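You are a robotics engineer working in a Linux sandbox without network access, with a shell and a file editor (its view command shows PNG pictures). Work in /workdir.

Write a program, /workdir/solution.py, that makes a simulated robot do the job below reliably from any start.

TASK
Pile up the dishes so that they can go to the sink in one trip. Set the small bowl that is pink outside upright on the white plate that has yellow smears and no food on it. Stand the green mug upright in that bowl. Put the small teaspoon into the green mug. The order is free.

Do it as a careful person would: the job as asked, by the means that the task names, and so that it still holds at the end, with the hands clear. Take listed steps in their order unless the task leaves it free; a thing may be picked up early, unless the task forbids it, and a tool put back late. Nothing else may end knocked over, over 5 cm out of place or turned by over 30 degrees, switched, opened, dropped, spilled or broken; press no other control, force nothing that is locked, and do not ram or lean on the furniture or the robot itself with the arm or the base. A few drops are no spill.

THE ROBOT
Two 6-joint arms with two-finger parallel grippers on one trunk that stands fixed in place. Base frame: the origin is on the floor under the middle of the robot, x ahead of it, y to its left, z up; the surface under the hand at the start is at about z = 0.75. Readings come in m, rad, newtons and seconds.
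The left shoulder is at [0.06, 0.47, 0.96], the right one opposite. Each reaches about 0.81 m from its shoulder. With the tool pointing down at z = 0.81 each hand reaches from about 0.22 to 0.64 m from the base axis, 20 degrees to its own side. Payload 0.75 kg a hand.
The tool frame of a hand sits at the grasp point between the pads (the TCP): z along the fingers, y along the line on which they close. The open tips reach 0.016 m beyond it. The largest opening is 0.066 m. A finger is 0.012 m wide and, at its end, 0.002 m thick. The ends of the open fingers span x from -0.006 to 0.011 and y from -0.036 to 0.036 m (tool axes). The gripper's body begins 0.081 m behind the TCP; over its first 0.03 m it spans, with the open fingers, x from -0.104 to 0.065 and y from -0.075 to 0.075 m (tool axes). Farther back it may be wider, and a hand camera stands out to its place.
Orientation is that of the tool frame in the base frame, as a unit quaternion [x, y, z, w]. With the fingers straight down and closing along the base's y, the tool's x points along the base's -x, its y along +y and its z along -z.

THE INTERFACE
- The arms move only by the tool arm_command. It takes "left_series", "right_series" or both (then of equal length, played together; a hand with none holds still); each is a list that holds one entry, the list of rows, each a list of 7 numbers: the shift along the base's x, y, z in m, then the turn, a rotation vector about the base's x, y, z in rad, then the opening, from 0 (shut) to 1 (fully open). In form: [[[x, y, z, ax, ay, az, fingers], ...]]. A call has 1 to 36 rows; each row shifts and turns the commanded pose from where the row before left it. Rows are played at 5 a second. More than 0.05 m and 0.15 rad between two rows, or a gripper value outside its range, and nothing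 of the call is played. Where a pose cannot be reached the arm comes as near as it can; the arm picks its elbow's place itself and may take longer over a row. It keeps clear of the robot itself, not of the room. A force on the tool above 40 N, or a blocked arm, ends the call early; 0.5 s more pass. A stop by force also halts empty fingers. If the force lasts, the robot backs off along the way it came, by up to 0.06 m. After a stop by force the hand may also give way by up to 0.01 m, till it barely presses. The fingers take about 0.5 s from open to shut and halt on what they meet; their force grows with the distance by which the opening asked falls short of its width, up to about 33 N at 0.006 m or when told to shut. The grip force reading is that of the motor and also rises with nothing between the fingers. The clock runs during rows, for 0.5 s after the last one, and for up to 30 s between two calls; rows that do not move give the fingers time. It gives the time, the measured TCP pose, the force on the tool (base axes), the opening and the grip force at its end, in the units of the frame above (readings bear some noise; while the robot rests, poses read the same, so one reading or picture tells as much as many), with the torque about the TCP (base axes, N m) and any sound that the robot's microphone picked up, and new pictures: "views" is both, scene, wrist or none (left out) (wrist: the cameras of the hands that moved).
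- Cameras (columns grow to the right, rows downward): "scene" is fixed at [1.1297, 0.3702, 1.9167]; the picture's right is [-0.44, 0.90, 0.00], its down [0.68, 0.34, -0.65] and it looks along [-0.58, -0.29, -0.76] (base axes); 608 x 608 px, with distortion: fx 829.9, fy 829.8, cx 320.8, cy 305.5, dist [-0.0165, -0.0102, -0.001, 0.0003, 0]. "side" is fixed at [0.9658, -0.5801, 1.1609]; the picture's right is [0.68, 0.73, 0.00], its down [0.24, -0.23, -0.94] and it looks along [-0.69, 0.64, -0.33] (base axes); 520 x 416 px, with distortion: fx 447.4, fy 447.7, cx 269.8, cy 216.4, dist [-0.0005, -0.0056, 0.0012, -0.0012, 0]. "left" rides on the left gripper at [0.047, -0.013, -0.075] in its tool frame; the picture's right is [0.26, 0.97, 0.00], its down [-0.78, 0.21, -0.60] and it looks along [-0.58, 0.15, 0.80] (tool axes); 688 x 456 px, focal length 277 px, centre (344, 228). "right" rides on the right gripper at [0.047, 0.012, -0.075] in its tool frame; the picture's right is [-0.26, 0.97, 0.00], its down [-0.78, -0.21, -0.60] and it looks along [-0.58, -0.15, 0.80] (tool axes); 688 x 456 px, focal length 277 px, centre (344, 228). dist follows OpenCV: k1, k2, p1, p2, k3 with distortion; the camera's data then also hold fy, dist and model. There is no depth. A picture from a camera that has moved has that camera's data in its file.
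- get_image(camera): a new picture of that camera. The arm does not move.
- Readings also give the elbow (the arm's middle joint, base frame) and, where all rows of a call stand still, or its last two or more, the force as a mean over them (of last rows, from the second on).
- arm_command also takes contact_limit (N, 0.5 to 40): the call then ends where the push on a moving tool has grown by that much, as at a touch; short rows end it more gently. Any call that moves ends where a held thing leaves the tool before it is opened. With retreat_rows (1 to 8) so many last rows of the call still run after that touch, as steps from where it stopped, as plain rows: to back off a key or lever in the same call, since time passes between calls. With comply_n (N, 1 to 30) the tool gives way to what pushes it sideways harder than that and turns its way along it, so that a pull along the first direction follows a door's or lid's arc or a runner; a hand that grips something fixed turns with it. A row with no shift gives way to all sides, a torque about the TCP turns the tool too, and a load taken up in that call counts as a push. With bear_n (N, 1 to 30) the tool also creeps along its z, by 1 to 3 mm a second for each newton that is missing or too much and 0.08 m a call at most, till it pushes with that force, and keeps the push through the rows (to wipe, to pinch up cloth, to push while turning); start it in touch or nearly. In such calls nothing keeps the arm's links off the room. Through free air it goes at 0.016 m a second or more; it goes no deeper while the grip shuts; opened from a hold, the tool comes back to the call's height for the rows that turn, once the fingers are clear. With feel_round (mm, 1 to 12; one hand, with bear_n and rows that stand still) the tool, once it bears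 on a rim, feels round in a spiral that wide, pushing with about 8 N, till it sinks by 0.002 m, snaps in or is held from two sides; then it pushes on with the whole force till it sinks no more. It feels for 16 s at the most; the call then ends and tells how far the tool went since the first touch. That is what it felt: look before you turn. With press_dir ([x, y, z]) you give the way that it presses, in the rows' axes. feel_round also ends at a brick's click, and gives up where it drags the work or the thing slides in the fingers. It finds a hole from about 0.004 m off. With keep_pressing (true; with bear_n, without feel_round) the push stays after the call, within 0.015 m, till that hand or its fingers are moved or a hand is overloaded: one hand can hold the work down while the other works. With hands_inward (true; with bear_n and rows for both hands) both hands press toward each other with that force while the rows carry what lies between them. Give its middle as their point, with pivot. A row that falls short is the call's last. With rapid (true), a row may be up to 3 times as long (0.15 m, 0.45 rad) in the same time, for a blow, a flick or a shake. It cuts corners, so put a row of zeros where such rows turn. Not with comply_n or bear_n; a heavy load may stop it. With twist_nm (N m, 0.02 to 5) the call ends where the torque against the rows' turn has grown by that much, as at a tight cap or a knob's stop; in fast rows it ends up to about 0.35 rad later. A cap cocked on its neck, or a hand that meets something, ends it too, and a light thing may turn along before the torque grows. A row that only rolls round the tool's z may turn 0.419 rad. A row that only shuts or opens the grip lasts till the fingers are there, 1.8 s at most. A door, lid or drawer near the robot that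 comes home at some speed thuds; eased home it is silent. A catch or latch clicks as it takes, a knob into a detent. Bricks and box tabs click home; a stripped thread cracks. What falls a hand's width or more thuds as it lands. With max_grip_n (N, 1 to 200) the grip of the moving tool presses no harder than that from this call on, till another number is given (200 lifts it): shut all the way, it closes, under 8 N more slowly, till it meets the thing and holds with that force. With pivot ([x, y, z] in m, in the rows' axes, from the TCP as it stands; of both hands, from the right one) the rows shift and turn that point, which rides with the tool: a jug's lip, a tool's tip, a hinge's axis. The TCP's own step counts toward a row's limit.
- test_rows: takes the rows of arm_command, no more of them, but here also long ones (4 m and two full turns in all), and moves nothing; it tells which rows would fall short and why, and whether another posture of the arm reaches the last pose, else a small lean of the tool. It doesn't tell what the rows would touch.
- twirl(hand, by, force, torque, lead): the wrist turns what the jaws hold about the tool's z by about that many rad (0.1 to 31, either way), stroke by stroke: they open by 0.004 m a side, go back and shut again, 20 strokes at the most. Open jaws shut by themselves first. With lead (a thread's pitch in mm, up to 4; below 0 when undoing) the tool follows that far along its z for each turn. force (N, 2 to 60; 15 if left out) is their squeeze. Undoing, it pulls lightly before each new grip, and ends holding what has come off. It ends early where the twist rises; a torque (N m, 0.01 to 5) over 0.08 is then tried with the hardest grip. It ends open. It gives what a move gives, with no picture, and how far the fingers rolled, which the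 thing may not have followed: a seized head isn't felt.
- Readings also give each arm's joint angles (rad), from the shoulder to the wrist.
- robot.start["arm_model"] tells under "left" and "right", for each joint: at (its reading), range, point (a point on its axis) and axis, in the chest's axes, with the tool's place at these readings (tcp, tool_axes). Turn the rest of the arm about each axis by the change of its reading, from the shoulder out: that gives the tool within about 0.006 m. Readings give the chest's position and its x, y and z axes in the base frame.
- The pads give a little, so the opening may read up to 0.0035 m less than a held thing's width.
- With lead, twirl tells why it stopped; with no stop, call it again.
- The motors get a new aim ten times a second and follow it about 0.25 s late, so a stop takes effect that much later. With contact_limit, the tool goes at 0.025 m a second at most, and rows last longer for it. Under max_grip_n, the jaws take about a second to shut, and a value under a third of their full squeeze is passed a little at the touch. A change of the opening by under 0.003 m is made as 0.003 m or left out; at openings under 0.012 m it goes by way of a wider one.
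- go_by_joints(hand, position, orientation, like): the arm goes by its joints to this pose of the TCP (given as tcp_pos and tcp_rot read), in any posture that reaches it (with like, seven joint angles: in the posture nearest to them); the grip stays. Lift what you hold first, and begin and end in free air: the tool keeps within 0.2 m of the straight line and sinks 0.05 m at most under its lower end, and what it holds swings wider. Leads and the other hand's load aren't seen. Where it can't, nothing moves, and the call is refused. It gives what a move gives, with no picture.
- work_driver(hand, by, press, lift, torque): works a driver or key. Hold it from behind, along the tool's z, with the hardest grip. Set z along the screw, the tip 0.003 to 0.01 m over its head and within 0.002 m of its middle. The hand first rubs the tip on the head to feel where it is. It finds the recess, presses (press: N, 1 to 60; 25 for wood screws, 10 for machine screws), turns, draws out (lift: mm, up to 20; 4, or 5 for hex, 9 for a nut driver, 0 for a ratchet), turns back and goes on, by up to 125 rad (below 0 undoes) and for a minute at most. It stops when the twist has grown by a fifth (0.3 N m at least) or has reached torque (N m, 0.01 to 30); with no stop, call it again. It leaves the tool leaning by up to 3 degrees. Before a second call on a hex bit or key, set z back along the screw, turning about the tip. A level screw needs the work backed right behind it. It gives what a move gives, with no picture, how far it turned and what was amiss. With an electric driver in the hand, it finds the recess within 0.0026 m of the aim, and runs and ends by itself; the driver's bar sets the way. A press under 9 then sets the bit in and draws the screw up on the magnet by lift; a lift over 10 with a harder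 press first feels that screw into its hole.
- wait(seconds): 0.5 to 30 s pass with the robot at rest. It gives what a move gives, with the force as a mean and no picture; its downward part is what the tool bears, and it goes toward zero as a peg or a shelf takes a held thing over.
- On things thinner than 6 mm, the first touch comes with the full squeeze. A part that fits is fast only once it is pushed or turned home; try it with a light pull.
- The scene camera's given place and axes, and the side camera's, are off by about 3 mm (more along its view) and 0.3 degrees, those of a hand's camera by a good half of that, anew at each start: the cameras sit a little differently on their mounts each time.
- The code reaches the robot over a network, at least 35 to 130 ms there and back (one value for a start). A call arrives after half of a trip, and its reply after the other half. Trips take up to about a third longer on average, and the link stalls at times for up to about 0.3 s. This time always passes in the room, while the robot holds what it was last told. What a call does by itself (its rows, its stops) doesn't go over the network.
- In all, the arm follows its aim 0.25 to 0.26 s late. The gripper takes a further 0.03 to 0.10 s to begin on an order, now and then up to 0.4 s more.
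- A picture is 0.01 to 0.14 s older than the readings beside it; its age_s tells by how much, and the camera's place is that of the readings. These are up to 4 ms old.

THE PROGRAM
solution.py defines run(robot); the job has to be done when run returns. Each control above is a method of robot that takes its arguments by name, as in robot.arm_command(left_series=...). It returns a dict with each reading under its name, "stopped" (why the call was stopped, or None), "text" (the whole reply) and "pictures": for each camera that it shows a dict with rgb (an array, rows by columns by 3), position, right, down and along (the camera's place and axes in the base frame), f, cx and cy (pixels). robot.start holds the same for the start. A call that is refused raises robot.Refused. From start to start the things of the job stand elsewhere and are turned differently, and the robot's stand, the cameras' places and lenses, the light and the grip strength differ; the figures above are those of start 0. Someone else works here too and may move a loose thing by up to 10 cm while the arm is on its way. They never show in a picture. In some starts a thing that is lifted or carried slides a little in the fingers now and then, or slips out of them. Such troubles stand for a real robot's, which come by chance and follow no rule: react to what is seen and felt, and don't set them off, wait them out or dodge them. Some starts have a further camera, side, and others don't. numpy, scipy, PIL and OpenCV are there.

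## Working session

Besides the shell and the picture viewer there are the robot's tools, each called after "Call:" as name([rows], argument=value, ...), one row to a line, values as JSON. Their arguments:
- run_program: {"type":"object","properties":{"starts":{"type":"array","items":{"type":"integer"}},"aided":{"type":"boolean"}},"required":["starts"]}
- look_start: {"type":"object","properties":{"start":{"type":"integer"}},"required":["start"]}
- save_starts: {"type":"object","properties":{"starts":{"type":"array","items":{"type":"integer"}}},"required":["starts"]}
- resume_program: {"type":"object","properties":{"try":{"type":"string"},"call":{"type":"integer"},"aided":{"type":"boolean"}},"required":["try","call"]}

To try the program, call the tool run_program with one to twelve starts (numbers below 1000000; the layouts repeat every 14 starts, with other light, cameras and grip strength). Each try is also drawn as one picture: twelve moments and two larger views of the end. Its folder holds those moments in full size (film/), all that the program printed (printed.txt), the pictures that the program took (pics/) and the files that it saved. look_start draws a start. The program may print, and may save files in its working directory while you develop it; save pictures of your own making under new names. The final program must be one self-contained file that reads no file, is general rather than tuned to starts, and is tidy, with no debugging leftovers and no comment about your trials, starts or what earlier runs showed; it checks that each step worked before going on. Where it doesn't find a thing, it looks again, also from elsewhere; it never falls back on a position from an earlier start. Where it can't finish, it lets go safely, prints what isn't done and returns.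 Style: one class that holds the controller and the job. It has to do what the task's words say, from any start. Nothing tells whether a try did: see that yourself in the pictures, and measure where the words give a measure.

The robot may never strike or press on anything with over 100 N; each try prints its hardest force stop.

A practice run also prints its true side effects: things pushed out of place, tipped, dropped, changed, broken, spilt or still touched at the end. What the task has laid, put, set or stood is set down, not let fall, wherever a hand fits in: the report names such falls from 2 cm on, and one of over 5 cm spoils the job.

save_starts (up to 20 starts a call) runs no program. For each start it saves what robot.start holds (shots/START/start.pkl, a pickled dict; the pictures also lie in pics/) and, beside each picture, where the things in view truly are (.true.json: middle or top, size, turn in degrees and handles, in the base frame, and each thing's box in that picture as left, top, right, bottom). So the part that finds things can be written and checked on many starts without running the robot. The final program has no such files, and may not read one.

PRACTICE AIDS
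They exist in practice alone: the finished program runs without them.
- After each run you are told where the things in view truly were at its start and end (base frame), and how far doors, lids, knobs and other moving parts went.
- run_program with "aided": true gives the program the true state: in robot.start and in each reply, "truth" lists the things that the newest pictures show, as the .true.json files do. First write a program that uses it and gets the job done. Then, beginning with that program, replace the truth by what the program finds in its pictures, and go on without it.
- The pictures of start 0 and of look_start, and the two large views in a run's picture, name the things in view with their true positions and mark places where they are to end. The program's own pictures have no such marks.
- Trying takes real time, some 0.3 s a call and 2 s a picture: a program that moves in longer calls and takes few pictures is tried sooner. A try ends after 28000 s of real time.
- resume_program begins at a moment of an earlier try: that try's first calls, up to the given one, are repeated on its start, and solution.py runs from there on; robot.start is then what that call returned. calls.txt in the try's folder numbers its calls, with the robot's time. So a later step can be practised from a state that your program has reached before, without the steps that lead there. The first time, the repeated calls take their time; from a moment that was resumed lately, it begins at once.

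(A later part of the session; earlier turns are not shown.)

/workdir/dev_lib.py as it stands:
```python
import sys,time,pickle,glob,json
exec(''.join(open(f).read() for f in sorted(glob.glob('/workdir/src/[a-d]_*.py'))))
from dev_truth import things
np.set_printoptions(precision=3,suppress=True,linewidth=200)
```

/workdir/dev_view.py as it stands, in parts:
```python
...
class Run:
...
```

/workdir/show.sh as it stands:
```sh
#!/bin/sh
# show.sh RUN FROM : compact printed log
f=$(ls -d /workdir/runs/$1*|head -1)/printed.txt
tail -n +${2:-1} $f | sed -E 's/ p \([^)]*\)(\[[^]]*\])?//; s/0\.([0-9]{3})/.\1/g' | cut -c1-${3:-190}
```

```bash
cd /workdir; ./show.sh 009 3
```

```text
3 10s SURVEY m (.519 -.218 .750 t0)[-5 -6 1 T0] b (.272 -.037 .750 t0)[-6 -4 0 T0] s (.611 -.248 .750 t0)[-5 -3 0 T0]
PLAN bowl right 0.02 direct tilt 18 18
6 15s look r S:bmp W:b e[-3, -11, 1] r[-2.7, 2.4, 0.4] g.0501 m (.518 -.218 .750 t0)[-6 -6 1 T0] b (.272 -.036 .750 t0)[-6 -3 0 T0] s (.611 -.248 .750 t0)[-5 -3 0 T0]
10 17s look r S:bmp W:b e[-3, -11, 1] r[-2.4, 2.1, 0.6] g.0501 m (.518 -.218 .750 t0)[-6 -6 1 T0] b (.272 -.036 .750 t0)[-6 -3 0 T0] s (.611 -.248 .750 t0)[-5 -3 0 T0]
14 21s look r S:bmp W:b e[-3, -12, 1] r[-2.1, 1.9, 0.6] g.0501 m (.519 -.218 .750 t0)[-5 -6 1 T0] b (.272 -.036 .750 t0)[-6 -3 -0 T0] s (.611 -.248 .750 t0)[-5 -3 0 T0]
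19 26s look r S:bmp W:b e[-3, -12, 1] r[-2.1, 1.9, 0.6] g.0101 m (.519 -.218 .750 t0)[-5 -6 1 T0] b* (.269 -.034 .784 t2)[-5 -2 -3 T1] s (.611 -.248 .750 t0)[-5 -3 0 T0]
22 32s look r S:bmp W:p e[-6, -4, 0] r[0.6, 2.6, 1.1] g.0101 m (.519 -.218 .750 t0)[-5 -6 1 T0] b* (.333 -.299 .800 t2)[-6 -5 -5 T3] s (.611 -.248 .750 t0)[-5 -3 0 T0]
25 34s look r S:bmp W:p e[-6, -4, 1] r[0.8, 2.6, 1.1] g.0101 m (.519 -.218 .750 t0)[-5 -6 1 T0] b* (.336 -.309 .803 t1)[-7 -5 -4 T3] s (.611 -.248 .750 t0)[-5 -3 0 T0]
29 36s look r S:bmp W:p e[-6, -4, 1] r[0.8, 2.5, 1.2] g.0101 m (.518 -.218 .750 t0)[-6 -6 1 T0] b* (.337 -.309 .796 t1)[-6 -5 -4 T2] s (.611 -.248 .750 t0)[-5 -3 0 T0]
32 38s look r S:bmp W:p e[-6, -4, 1] r[0.8, 2.6, 1.1] g.0101 m (.519 -.218 .750 t0)[-5 -6 1 T0] b* (.334 -.308 .774 t1)[-6 -6 -5 T3] s (.611 -.248 .750 t0)[-5 -3 0 T0]
37 land [12.   8.7  5.  -0.1 -3.5]
41 49s SURVEY m (.519 -.218 .750 t0)[-5 -6 1 T0] b (.333 -.305 .755 t0)[-7 -4 -0 T0] s (.610 -.247 .750 t0)[-6 -2 0 T0]
PLAN mug right 0.99 direct tilt 0 0
44 56s look r S:bmp W:bmp e[-2, -6, -3] r[-2.6, 4.6, -0.6] g.0420 m (.518 -.218 .750 t0)[-6 -6 1 T0] b (.333 -.305 .755 t0)[-7 -4 -0 T0] s (.610 -.247 .750 t0)[-6 -2 0 T0]
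51 61s look r S:bmp W:bmp e[-1, -6, -5] r[-2.9, 5.0, -0.7] g.0420 m (.518 -.218 .750 t0)[-6 -6 1 T0] b (.333 -.304 .755 t0)[-7 -3 -0 T0] s (.610 -.247 .750 t0)[-6 -2 0 T0]
56 65s look r S:bmp W:mp e[-3, -8, -4] r[-2.7, 5.0, -0.4] g.0420 m (.518 -.217 .750 t0)[-6 -5 1 T0] b (.333 -.305 .755 t0)[-7 -4 0 T0] s (.610 -.247 .750 t0)[-6 -2 0 T0]
61 70s look r S:bmp W:bmp e[-3, -7, -5] r[-2.6, 4.6, -0.5] g.0050 m* (.524 -.226 .785 t4)[-1 -7 -2 T1] b (.333 -.305 .755 t0)[-7 -4 0 T0] s (.610 -.247 .750 t0)[-6 -2 0 T0]
64 75s look r S:bmp W:bmp e[-4, -8, -2] r[-1.6, 3.5, -0.3] g.0050 m* (.327 -.298 .856 t5)[-5 -5 3 T4] b (.333 -.305 .755 t0)[-7 -4 0 T0] s (.610 -.247 .750 t0)[-6 -2 0 T0]
68 78s look r S:bmp W:bmp e[-4, -9, -1] r[-1.8, 3.2, -0.5] g.0050 m* (.334 -.307 .857 t1)[-6 -5 3 T2] b (.333 -.305 .755 t0)[-7 -4 0 T0] s (.610 -.247 .750 t0)[-6 -2 0 T0]
72 80s look r S:bmp W:bmp e[-4, -10, -1] r[-1.7, 3.1, -0.5] g.0050 m* (.333 -.307 .843 t0)[-6 -6 4 T1] b (.333 -.305 .755 t0)[-7 -4 0 T0] s (.610 -.247 .750 t0)[-6 -2 0 T0]
75 83s look r S:bmp W:bmp e[-4, -10, -1] r[-1.8, 3.1, -0.7] g.0050 m* (.333 -.306 .794 t1)[-6 -6 4 T1] b (.334 -.306 .755 t0)[-6 -5 0 T0] s (.610 -.247 .750 t0)[-6 -2 0 T0]
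79 land [11.6  8.1  7.6  6.3]
83 96s SURVEY m (.332 -.303 .769 t1)[-11 -5 -4 T3] b (.334 -.311 .755 t0)[-7 -4 -0 T0] s (.611 -.248 .750 t0)[-5 -3 0 T0]
PLAN spoon right 0.36 direct tilt 18 54
86 102s look r S:bm W: e[-4, -10, -1] r[-1.8, 3.1, -0.7] g.0400 m (.331 -.304 .769 t1)[-11 -4 -4 T3] b (.334 -.311 .755 t0)[-7 -4 0 T0] s (.611 -.248 .750 t0)[-5 -3 0 T0]
91 105s look r S:bmp W: e[-4, -10, -1] r[-1.8, 3.1, -0.7] g.0400 m (.331 -.304 .769 t2)[-11 -5 -4 T3] b (.334 -.311 .755 t0)[-7 -4 0 T0] s (.614 -.261 .750 t0)[-2 -16 0 T0]
101 land [17.7 14.8 10.1  0.   2.3 -0.6]
105 118s look r S:bmp W: e[-4, -10, -1] r[-1.8, 3.1, -0.7] g.0070 m (.331 -.305 .769 t2)[-11 -5 -4 T3] b (.334 -.311 .755 t0)[-7 -4 0 T0] s* (.613 -.260 .750 t0)[-1 -14 -28 T1]
108 125s look r S:bmp W:bmp e[-4, -14, -3] r[-1.1, -0.1, 0.3] g.0070 m (.332 -.304 .770 t2)[-10 -4 -3 T3] b (.334 -.312 .755 t0)[-7 -5 -0 T0] s* (.613 -.260 .778 t1)[267 58 -178 T74]
112 128s look r S:bmp W:m e[-5, -15, -4] r[-0.8, -0.3, 0.5] g.0070 m (.332 -.304 .771 t2)[-10 -5 -2 T3] b (.334 -.312 .755 t0)[-7 -5 -0 T0] s* (.340 -.329 .958 t71)[-6 -10 0 T75]
115 130s look r S:bmp W:m e[-3, -15, -4] r[-0.7, -0.1, 0.5] g.0070 m (.332 -.304 .770 t1)[-10 -5 -3 T3] b (.334 -.312 .755 t0)[-7 -5 -0 T0] s* (.338 -.324 .954 t72)[-8 -2 45 T76]
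120 134s look r S:bmp W: e[-3, -15, -4] r[-0.7, -0.1, 0.5] g.0070 m (.332 -.304 .770 t1)[-10 -5 -3 T3] b (.334 -.311 .755 t0)[-7 -4 -0 T0] s* (.339 -.325 .904 t72)[-7 -6 35 T76]
126 land [11.9  8.1  3.8 -0.6 -4.2]
130 147s SURVEY m (.331 -.304 .769 t1)[-11 -5 -4 T3] b (.334 -.311 .755 t0)[-7 -4 -0 T0]
131 147s SURVEY m (.332 -.304 .769 t1)[-11 -5 -4 T3] b (.334 -.311 .755 t0)[-7 -4 -0 T0]
END calls 131 clock 147.2 cpu 17
```

View /workdir/runs/009_start10/film.png

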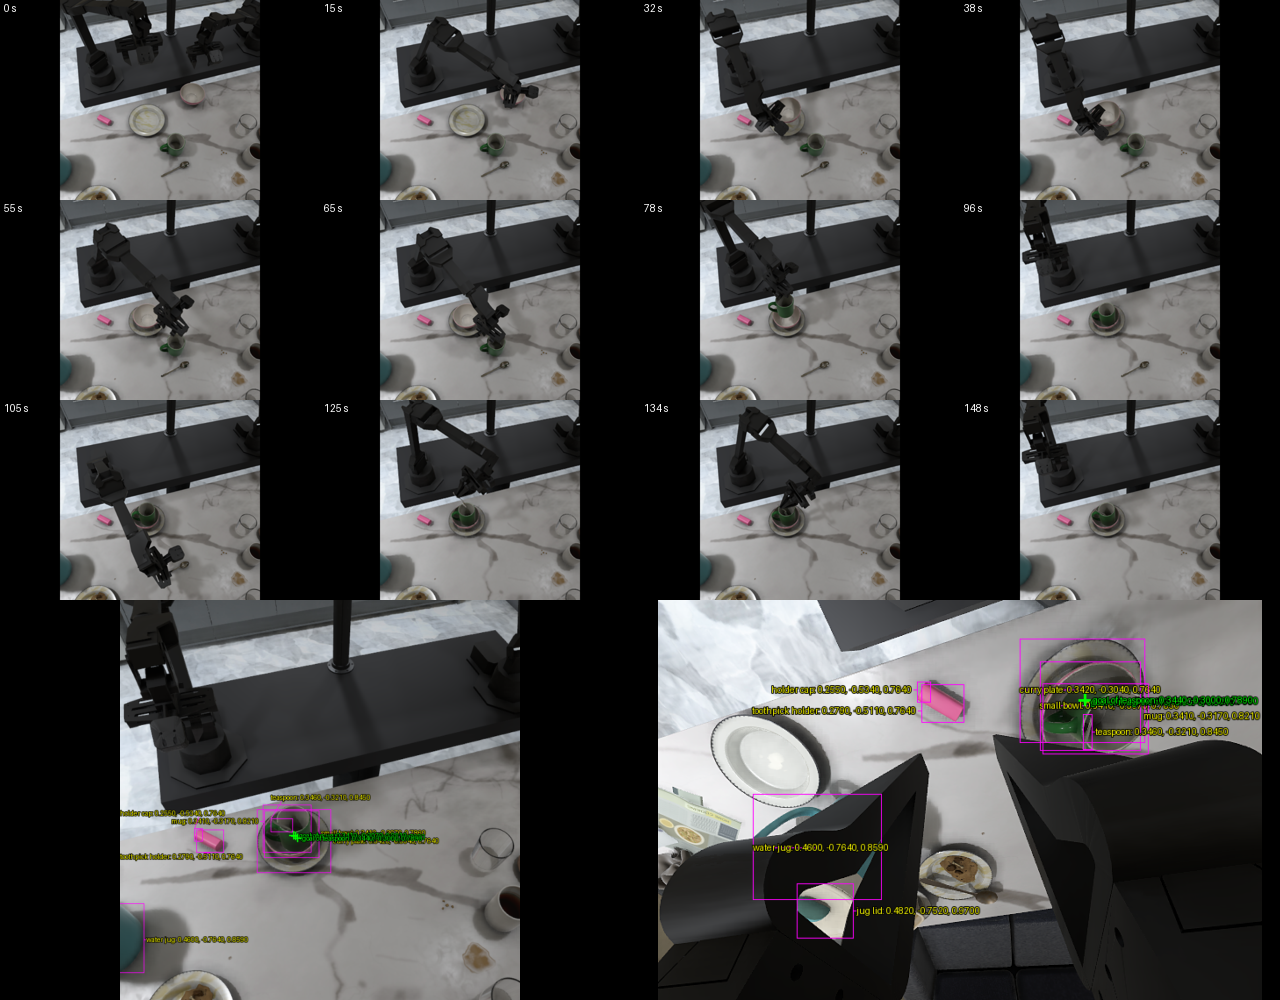

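```bash
cd /workdir; python dev_view.py 009_start10 29 75 91 105 108 120
```

```text
(no output)
```

View /workdir/viz/a.png

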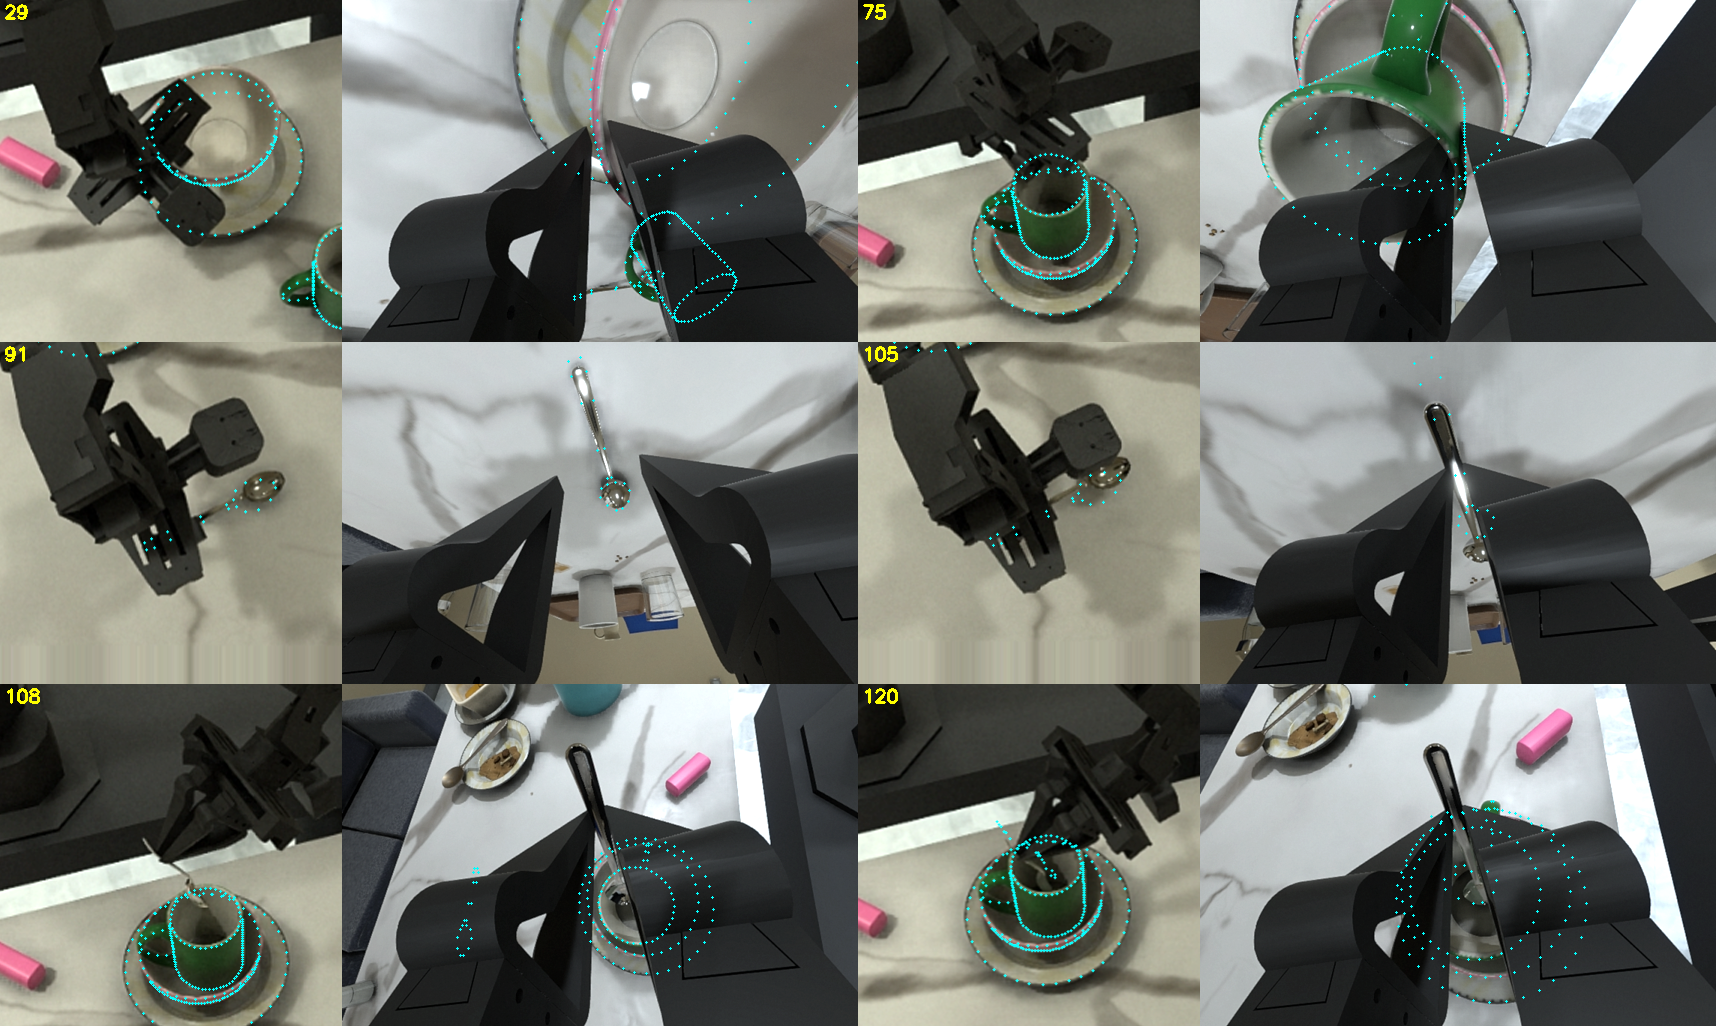

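```bash
cd /workdir; python - <<'E'
from dev_view import *
for t in ('009_start10','009_start5'):
    R=Run(t); print([(round(x[1]*1000),x[2],round(float(x[3])*1000,1)) for x in R.snaps if x[0]=='settle'])
R=Run('009_start10')
for n,name,kw,rep in R.log:
    if 96<=n<=105 and name=='arm_command': print(n,rep['right_tcp_pos'],rep['right_joint angles'],rep['right_contact_force'],np.round(np.sum(kw['right_series'][0],0),4)[:6])
print(R.log[104][3]['text'][:600])
E
./show.sh 009_start5 3 | head -32
```

```text
[(2, 1, 1.6), (3, 0, 3.1), (2, 0, 1.6), (9, 1, 2.2), (1, 0, 1.2), (3, 1, 1.6), (1, 0, 1.5), (1, 0, 0.8), (3, 0, 3.3), (3, 4, 1.2), (4, 1, 0.7), (2, 0, 1.8), (11, 1, 3.2), (3, 1, 0.3), (3, 1, 1.3), (1, 0, 1.4), (1, 0, 1.2), (3, 0, 2.6), (5, 2, 0.6), (7, 4, 1.2), (7, 0, 6.7), (2, 1, 1.7), (1, 0, 0.8), (2, 2, 0.9), (3, 1, 0.9), (2, 0, 2.4)]
[(1, 0, 1.1), (1, 0, 1.4), (2, 0, 1.6), (7, 0, 7.2), (7, 2, 1.9), (12, 1, 1.4), (2, 0, 1.6), (8, 0, 7.6), (7, 2, 1.9), (5, 1, 1.5), (1, 0, 0.8), (15, 1, 2.1), (1, 0, 1.0), (5, 1, 0.8), (1, 0, 0.9), (1, 0, 1.2), (4, 0, 4.1), (4, 3, 0.7), (2, 0, 1.7), (5, 1, 1.2), (14, 1, 2.8), (1, 0, 1.2), (2, 1, 1.6), (3, 1, 1.6), (1, 0, 1.3), (7, 0, 6.5), (3, 1, 1.5), (1, 0, 1.3), (2, 0, 1.6), (4, 0, 3.8)]
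96 [0.6219, -0.2788, 0.7863] [0.218, 1.03, 0.0, 0.843, 0.356, 1.208, -1.634] [29.5, 6.8, -4.5] [ 0.001  0.003  0.003  0.009 -0.013  0.003]
97 [0.6206, -0.2777, 0.7834] [0.218, 1.03, 0.0, 0.853, 0.363, 1.199, -1.649] [-8.2, -2.3, 3.9] [-0.006 -0.001 -0.026 -0.009  0.037  0.001]
98 [0.6232, -0.2795, 0.7787] [0.218, 1.045, 0.0, 0.836, 0.353, 1.197, -1.627] [-30.1, -6.7, 3.4] [ 0.004 -0.001 -0.001 -0.008 -0.007 -0.013]
99 [0.6183, -0.2792, 0.7686] [0.218, 1.049, 0.0, 0.864, 0.361, 1.178, -1.646] [5.5, 1.1, 2.7] [-0.005  0.001 -0.008  0.006  0.013  0.013]
100 [0.6238, -0.2779, 0.7709] [0.218, 1.059, 0.0, 0.838, 0.363, 1.18, -1.649] [-9.4, -3.1, 4.1] [ 0.007  0.002 -0.     0.004 -0.021  0.   ]
101 [0.6227, -0.2782, 0.768] [0.218, 1.063, 0.0, 0.84, 0.361, 1.178, -1.649] [-11.6, -3.0, 6.5] [-0.005 -0.002 -0.008 -0.01   0.019 -0.005]
102 [0.6224, -0.2784, 0.7678] [0.218, 1.063, 0.0, 0.841, 0.361, 1.176, -1.648] [21.5, 3.7, 7.3] [0. 0. 0. 0. 0. 0.]
103 [0.6212, -0.2794, 0.7968] [0.22, 1.016, 0.0, 0.833, 0.344, 1.237, -1.618] [7.4, 1.6, -9.0] [ 0.007  0.001  0.06   0.008 -0.042  0.   ]
taken
3 9s SURVEY m (.435 .082 .750 t0)[-0 -4 0 T0] b (.388 .247 .750 t0)[-1 -4 -0 T0] s (.617 -.110 .750 t0)[-2 -2 0 T0]
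PLAN bowl left 0.11 direct tilt 18 18
6 14s look l S:bmp W:bmp e[4, 0, 1] r[1.6, 0.3, -0.5] g.0500 m (.435 .081 .750 t0)[-0 -4 0 T0] b (.388 .247 .750 t0)[-1 -4 0 T0] s (.617 -.110 .750 t0)[-2 -2 0 T0]
9 15s look l S:bmp W:bmp e[4, 0, 1] r[1.6, 0.3, -0.5] g.0500 m (.435 .081 .750 t0)[-0 -5 0 T0] b (.388 .247 .750 t0)[-1 -4 0 T0] s (.617 -.110 .750 t0)[-2 -2 0 T0]
13 19s look l S:bmp W:bp e[4, 0, 0] r[1.7, -0.1, -0.8] g.0500 m (.435 .082 .750 t0)[-0 -4 0 T0] b (.388 .247 .750 t0)[-1 -4 0 T0] s (.617 -.110 .750 t0)[-2 -2 0 T0]
17 22s look l S:bmp W:bm e[4, 1, 0] r[2.1, -0.4, -0.4] g.0097 m (.435 .081 .750 t0)[-0 -4 0 T0] b* (.379 .255 .777 t3)[-4 -5 -2 T1] s (.617 -.110 .750 t0)[-2 -2 0 T0]
20 30s look l S:bmp W:bp e[2, 2, 0] r[2.2, -1.2, -0.5] g.0095 m (.435 .082 .750 t0)[-0 -4 0 T0] b* (.378 -.114 .793 t1)[-4 -1 1 T3] s (.617 -.110 .750 t0)[-2 -2 0 T0]
25 33s look l S:bmp W:bp e[1, 2, -1] r[2.2, -1.5, -0.5] g.0094 m (.435 .082 .750 t0)[-0 -4 0 T0] b* (.382 -.112 .795 t0)[-3 -1 1 T4] s (.617 -.110 .750 t0)[-2 -2 0 T0]
29 36s look l S:bmp W:bp e[1, 2, 0] r[2.1, -1.8, -0.5] g.0094 m (.435 .082 .750 t0)[-0 -4 0 T0] b* (.379 -.111 .774 t1)[-3 -1 1 T3] s (.617 -.110 .750 t0)[-2 -2 0 T0]
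34 land [13.6  7.5  4.7  2.5  2.1]
38 50s SURVEY m (.435 .082 .750 t0)[-0 -4 0 T0] b (.382 -.120 .755 t0)[-3 -5 0 T0] s (.618 -.110 .750 t0)[-1 -2 0 T0]
PLAN mug right 1.96 direct tilt 30 30
41 56s look r S:bmp W:m e[-1, 1, -14] r[-1.7, -0.4, 0.6] g.0420 m (.435 .081 .750 t0)[-0 -4 1 T0] b (.382 -.120 .755 t0)[-3 -5 -0 T0] s (.618 -.110 .750 t0)[-1 -2 0 T0]
46 59s look r S:bmp W:m e[-2, 2, -14] r[-1.8, -0.4, 0.6] g.0420 m (.435 .081 .750 t0)[0 -5 1 T0] b (.382 -.120 .755 t0)[-3 -5 -0 T0] s (.618 -.110 .750 t0)[-1 -2 0 T0]
51 64s look r S:mp W:m e[-2, 3, -12] r[-2.9, -0.5, 0.7] g.0420 m (.435 .081 .750 t0)[0 -4 0 T0] b (.382 -.120 .755 t0)[-3 -5 -0 T0] s (.618 -.110 .750 t0)[-1 -2 0 T0]
56 68s look r S:mp W:m e[-3, 3, -12] r[-2.8, -0.7, 0.4] g.0057 m* (.432 .078 .782 t2)[2 2 1 T0] b (.382 -.120 .755 t0)[-3 -5 -0 T0] s (.618 -.110 .750 t0)[-1 -2 0 T0]
59 74s look r S:bmp W:bmp e[-6, 1, -8] r[-3.9, -0.1, 0.1] g.0057 m* (.380 -.128 .855 t4)[-1 -3 1 T2] b (.382 -.120 .755 t0)[-3 -5 -0 T0] s (.618 -.110 .750 t0)[-1 -2 0 T0]
62 76s look r S:bmp W:bmp e[-7, 1, -8] r[-3.8, 0.0, -0.1] g.0057 m* (.381 -.120 .856 t0)[-0 -3 1 T2] b (.382 -.120 .755 t0)[-3 -5 -0 T0] s (.618 -.110 .750 t0)[-1 -2 0 T0]
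66 78s look r S:bmp W:bmp e[-7, 2, -8] r[-3.7, 0.0, -0.2] g.0057 m* (.380 -.121 .844 t0)[-1 -4 1 T2] b (.382 -.120 .755 t0)[-3 -5 -0 T0] s (.618 -.110 .750 t0)[-1 -2 0 T0]
69 80s look r S:bmp W:bm e[-8, 2, -7] r[-3.6, 0.3, -0.2] g.0057 m* (.381 -.119 .795 t1)[-1 -5 0 T3] b (.383 -.119 .755 t0)[-2 -4 -0 T0] s (.618 -.110 .750 t0)[-1 -2 0 T0]
74 land [12.5  9.4  5.6  4.5  3.7]
78 93s SURVEY m (.385 -.124 .769 t3)[-1 -12 -4 T5] b (.392 -.115 .755 t0)[-2 -4 0 T0] s (.618 -.110 .750 t0)[-1 -2 0 T0]
PLAN spoon right 0.44 direct tilt 18 54
81 99s look r S:bmp W: e[-8, 2, -7] r[-3.6, 0.3, -0.2] g.0398 m (.385 -.124 .769 t3)[-2 -12 -3 T5] b (.392 -.116 .755 t0)[-2 -5 0 T0] s (.618 -.110 .750 t0)[-1 -2 0 T0]
87 103s look r S:bmp W: e[-8, 2, -7] r[-3.6, 0.3, -0.2] g.0398 m (.385 -.123 .769 t3)[-2 -12 -3 T5] b (.392 -.116 .755 t0)[-2 -5 0 T0] s (.617 -.110 .750 t0)[-2 -2 0 T0]
90 105s look r S:bmp W: e[-8, 2, -7] r[-3.6, 0.3, -0.2] g.0398 m (.385 -.123 .769 t3)[-2 -12 -3 T5] b (.392 -.116 .755 t0)[-2 -5 0 T0] s (.604 -.112 .750 t0)[-15 -4 0 T0]
99 land [18.5 14.1 10.4  6.2  2.9 -3.9 -3.7 -3.7]
104 117s look r S:bmp W: e[-8, 2, -7] r[-3.6, 0.3, -0.2] g.0069 m (.385 -.123 .769 t3)[-2 -12 -3 T5] b (.392 -.116 .755 t0)[-2 -5 0 T0] s* (.603 -.112 .750 t0)[-17 2 -36 T4]
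107 124s look r S:bmp W:bm e[-7, -4, -8] r[-2.9, -1.1, 1.4] g.0069 m (.386 -.123 .771 t3)[-1 -11 -2 T5] b (.392 -.116 .755 t0)[-2 -5 -0 T0] s* (.601 -.115 .784 t0)[220 -3 -157 T71]
110 126s look r S:bmp W:bmp e[-7, -6, -8] r[-2.4, -0.8, 1.9] g.0069 m (.386 -.122 .771 t3)[-1 -11 -2 T5] b (.392 -.116 .755 t0)[-2 -5 -0 T0] s* (.376 -.111 .957 t71)[2 -13 14 T72]
114 129s look r S:bmp W: e[-7, -5, -8] r[-2.4, -0.8, 1.8] g.0069 m (.386 -.122 .771 t3)[-1 -11 -2 T5] b (.392 -.116 .755 t0)[-2 -5 -0 T0] s* (.374 -.104 .954 t72)[1 -7 60 T72]
118 132s look r S:bmp W:bp e[-7, -5, -10] r[-2.0, -0.2, 2.5] g.0069 m (.386 -.123 .771 t3)[-1 -11 -1 T5] b (.392 -.116 .755 t0)[-2 -5 0 T0] s* (.374 -.103 .903 t72)[1 -5 49 T72]
```

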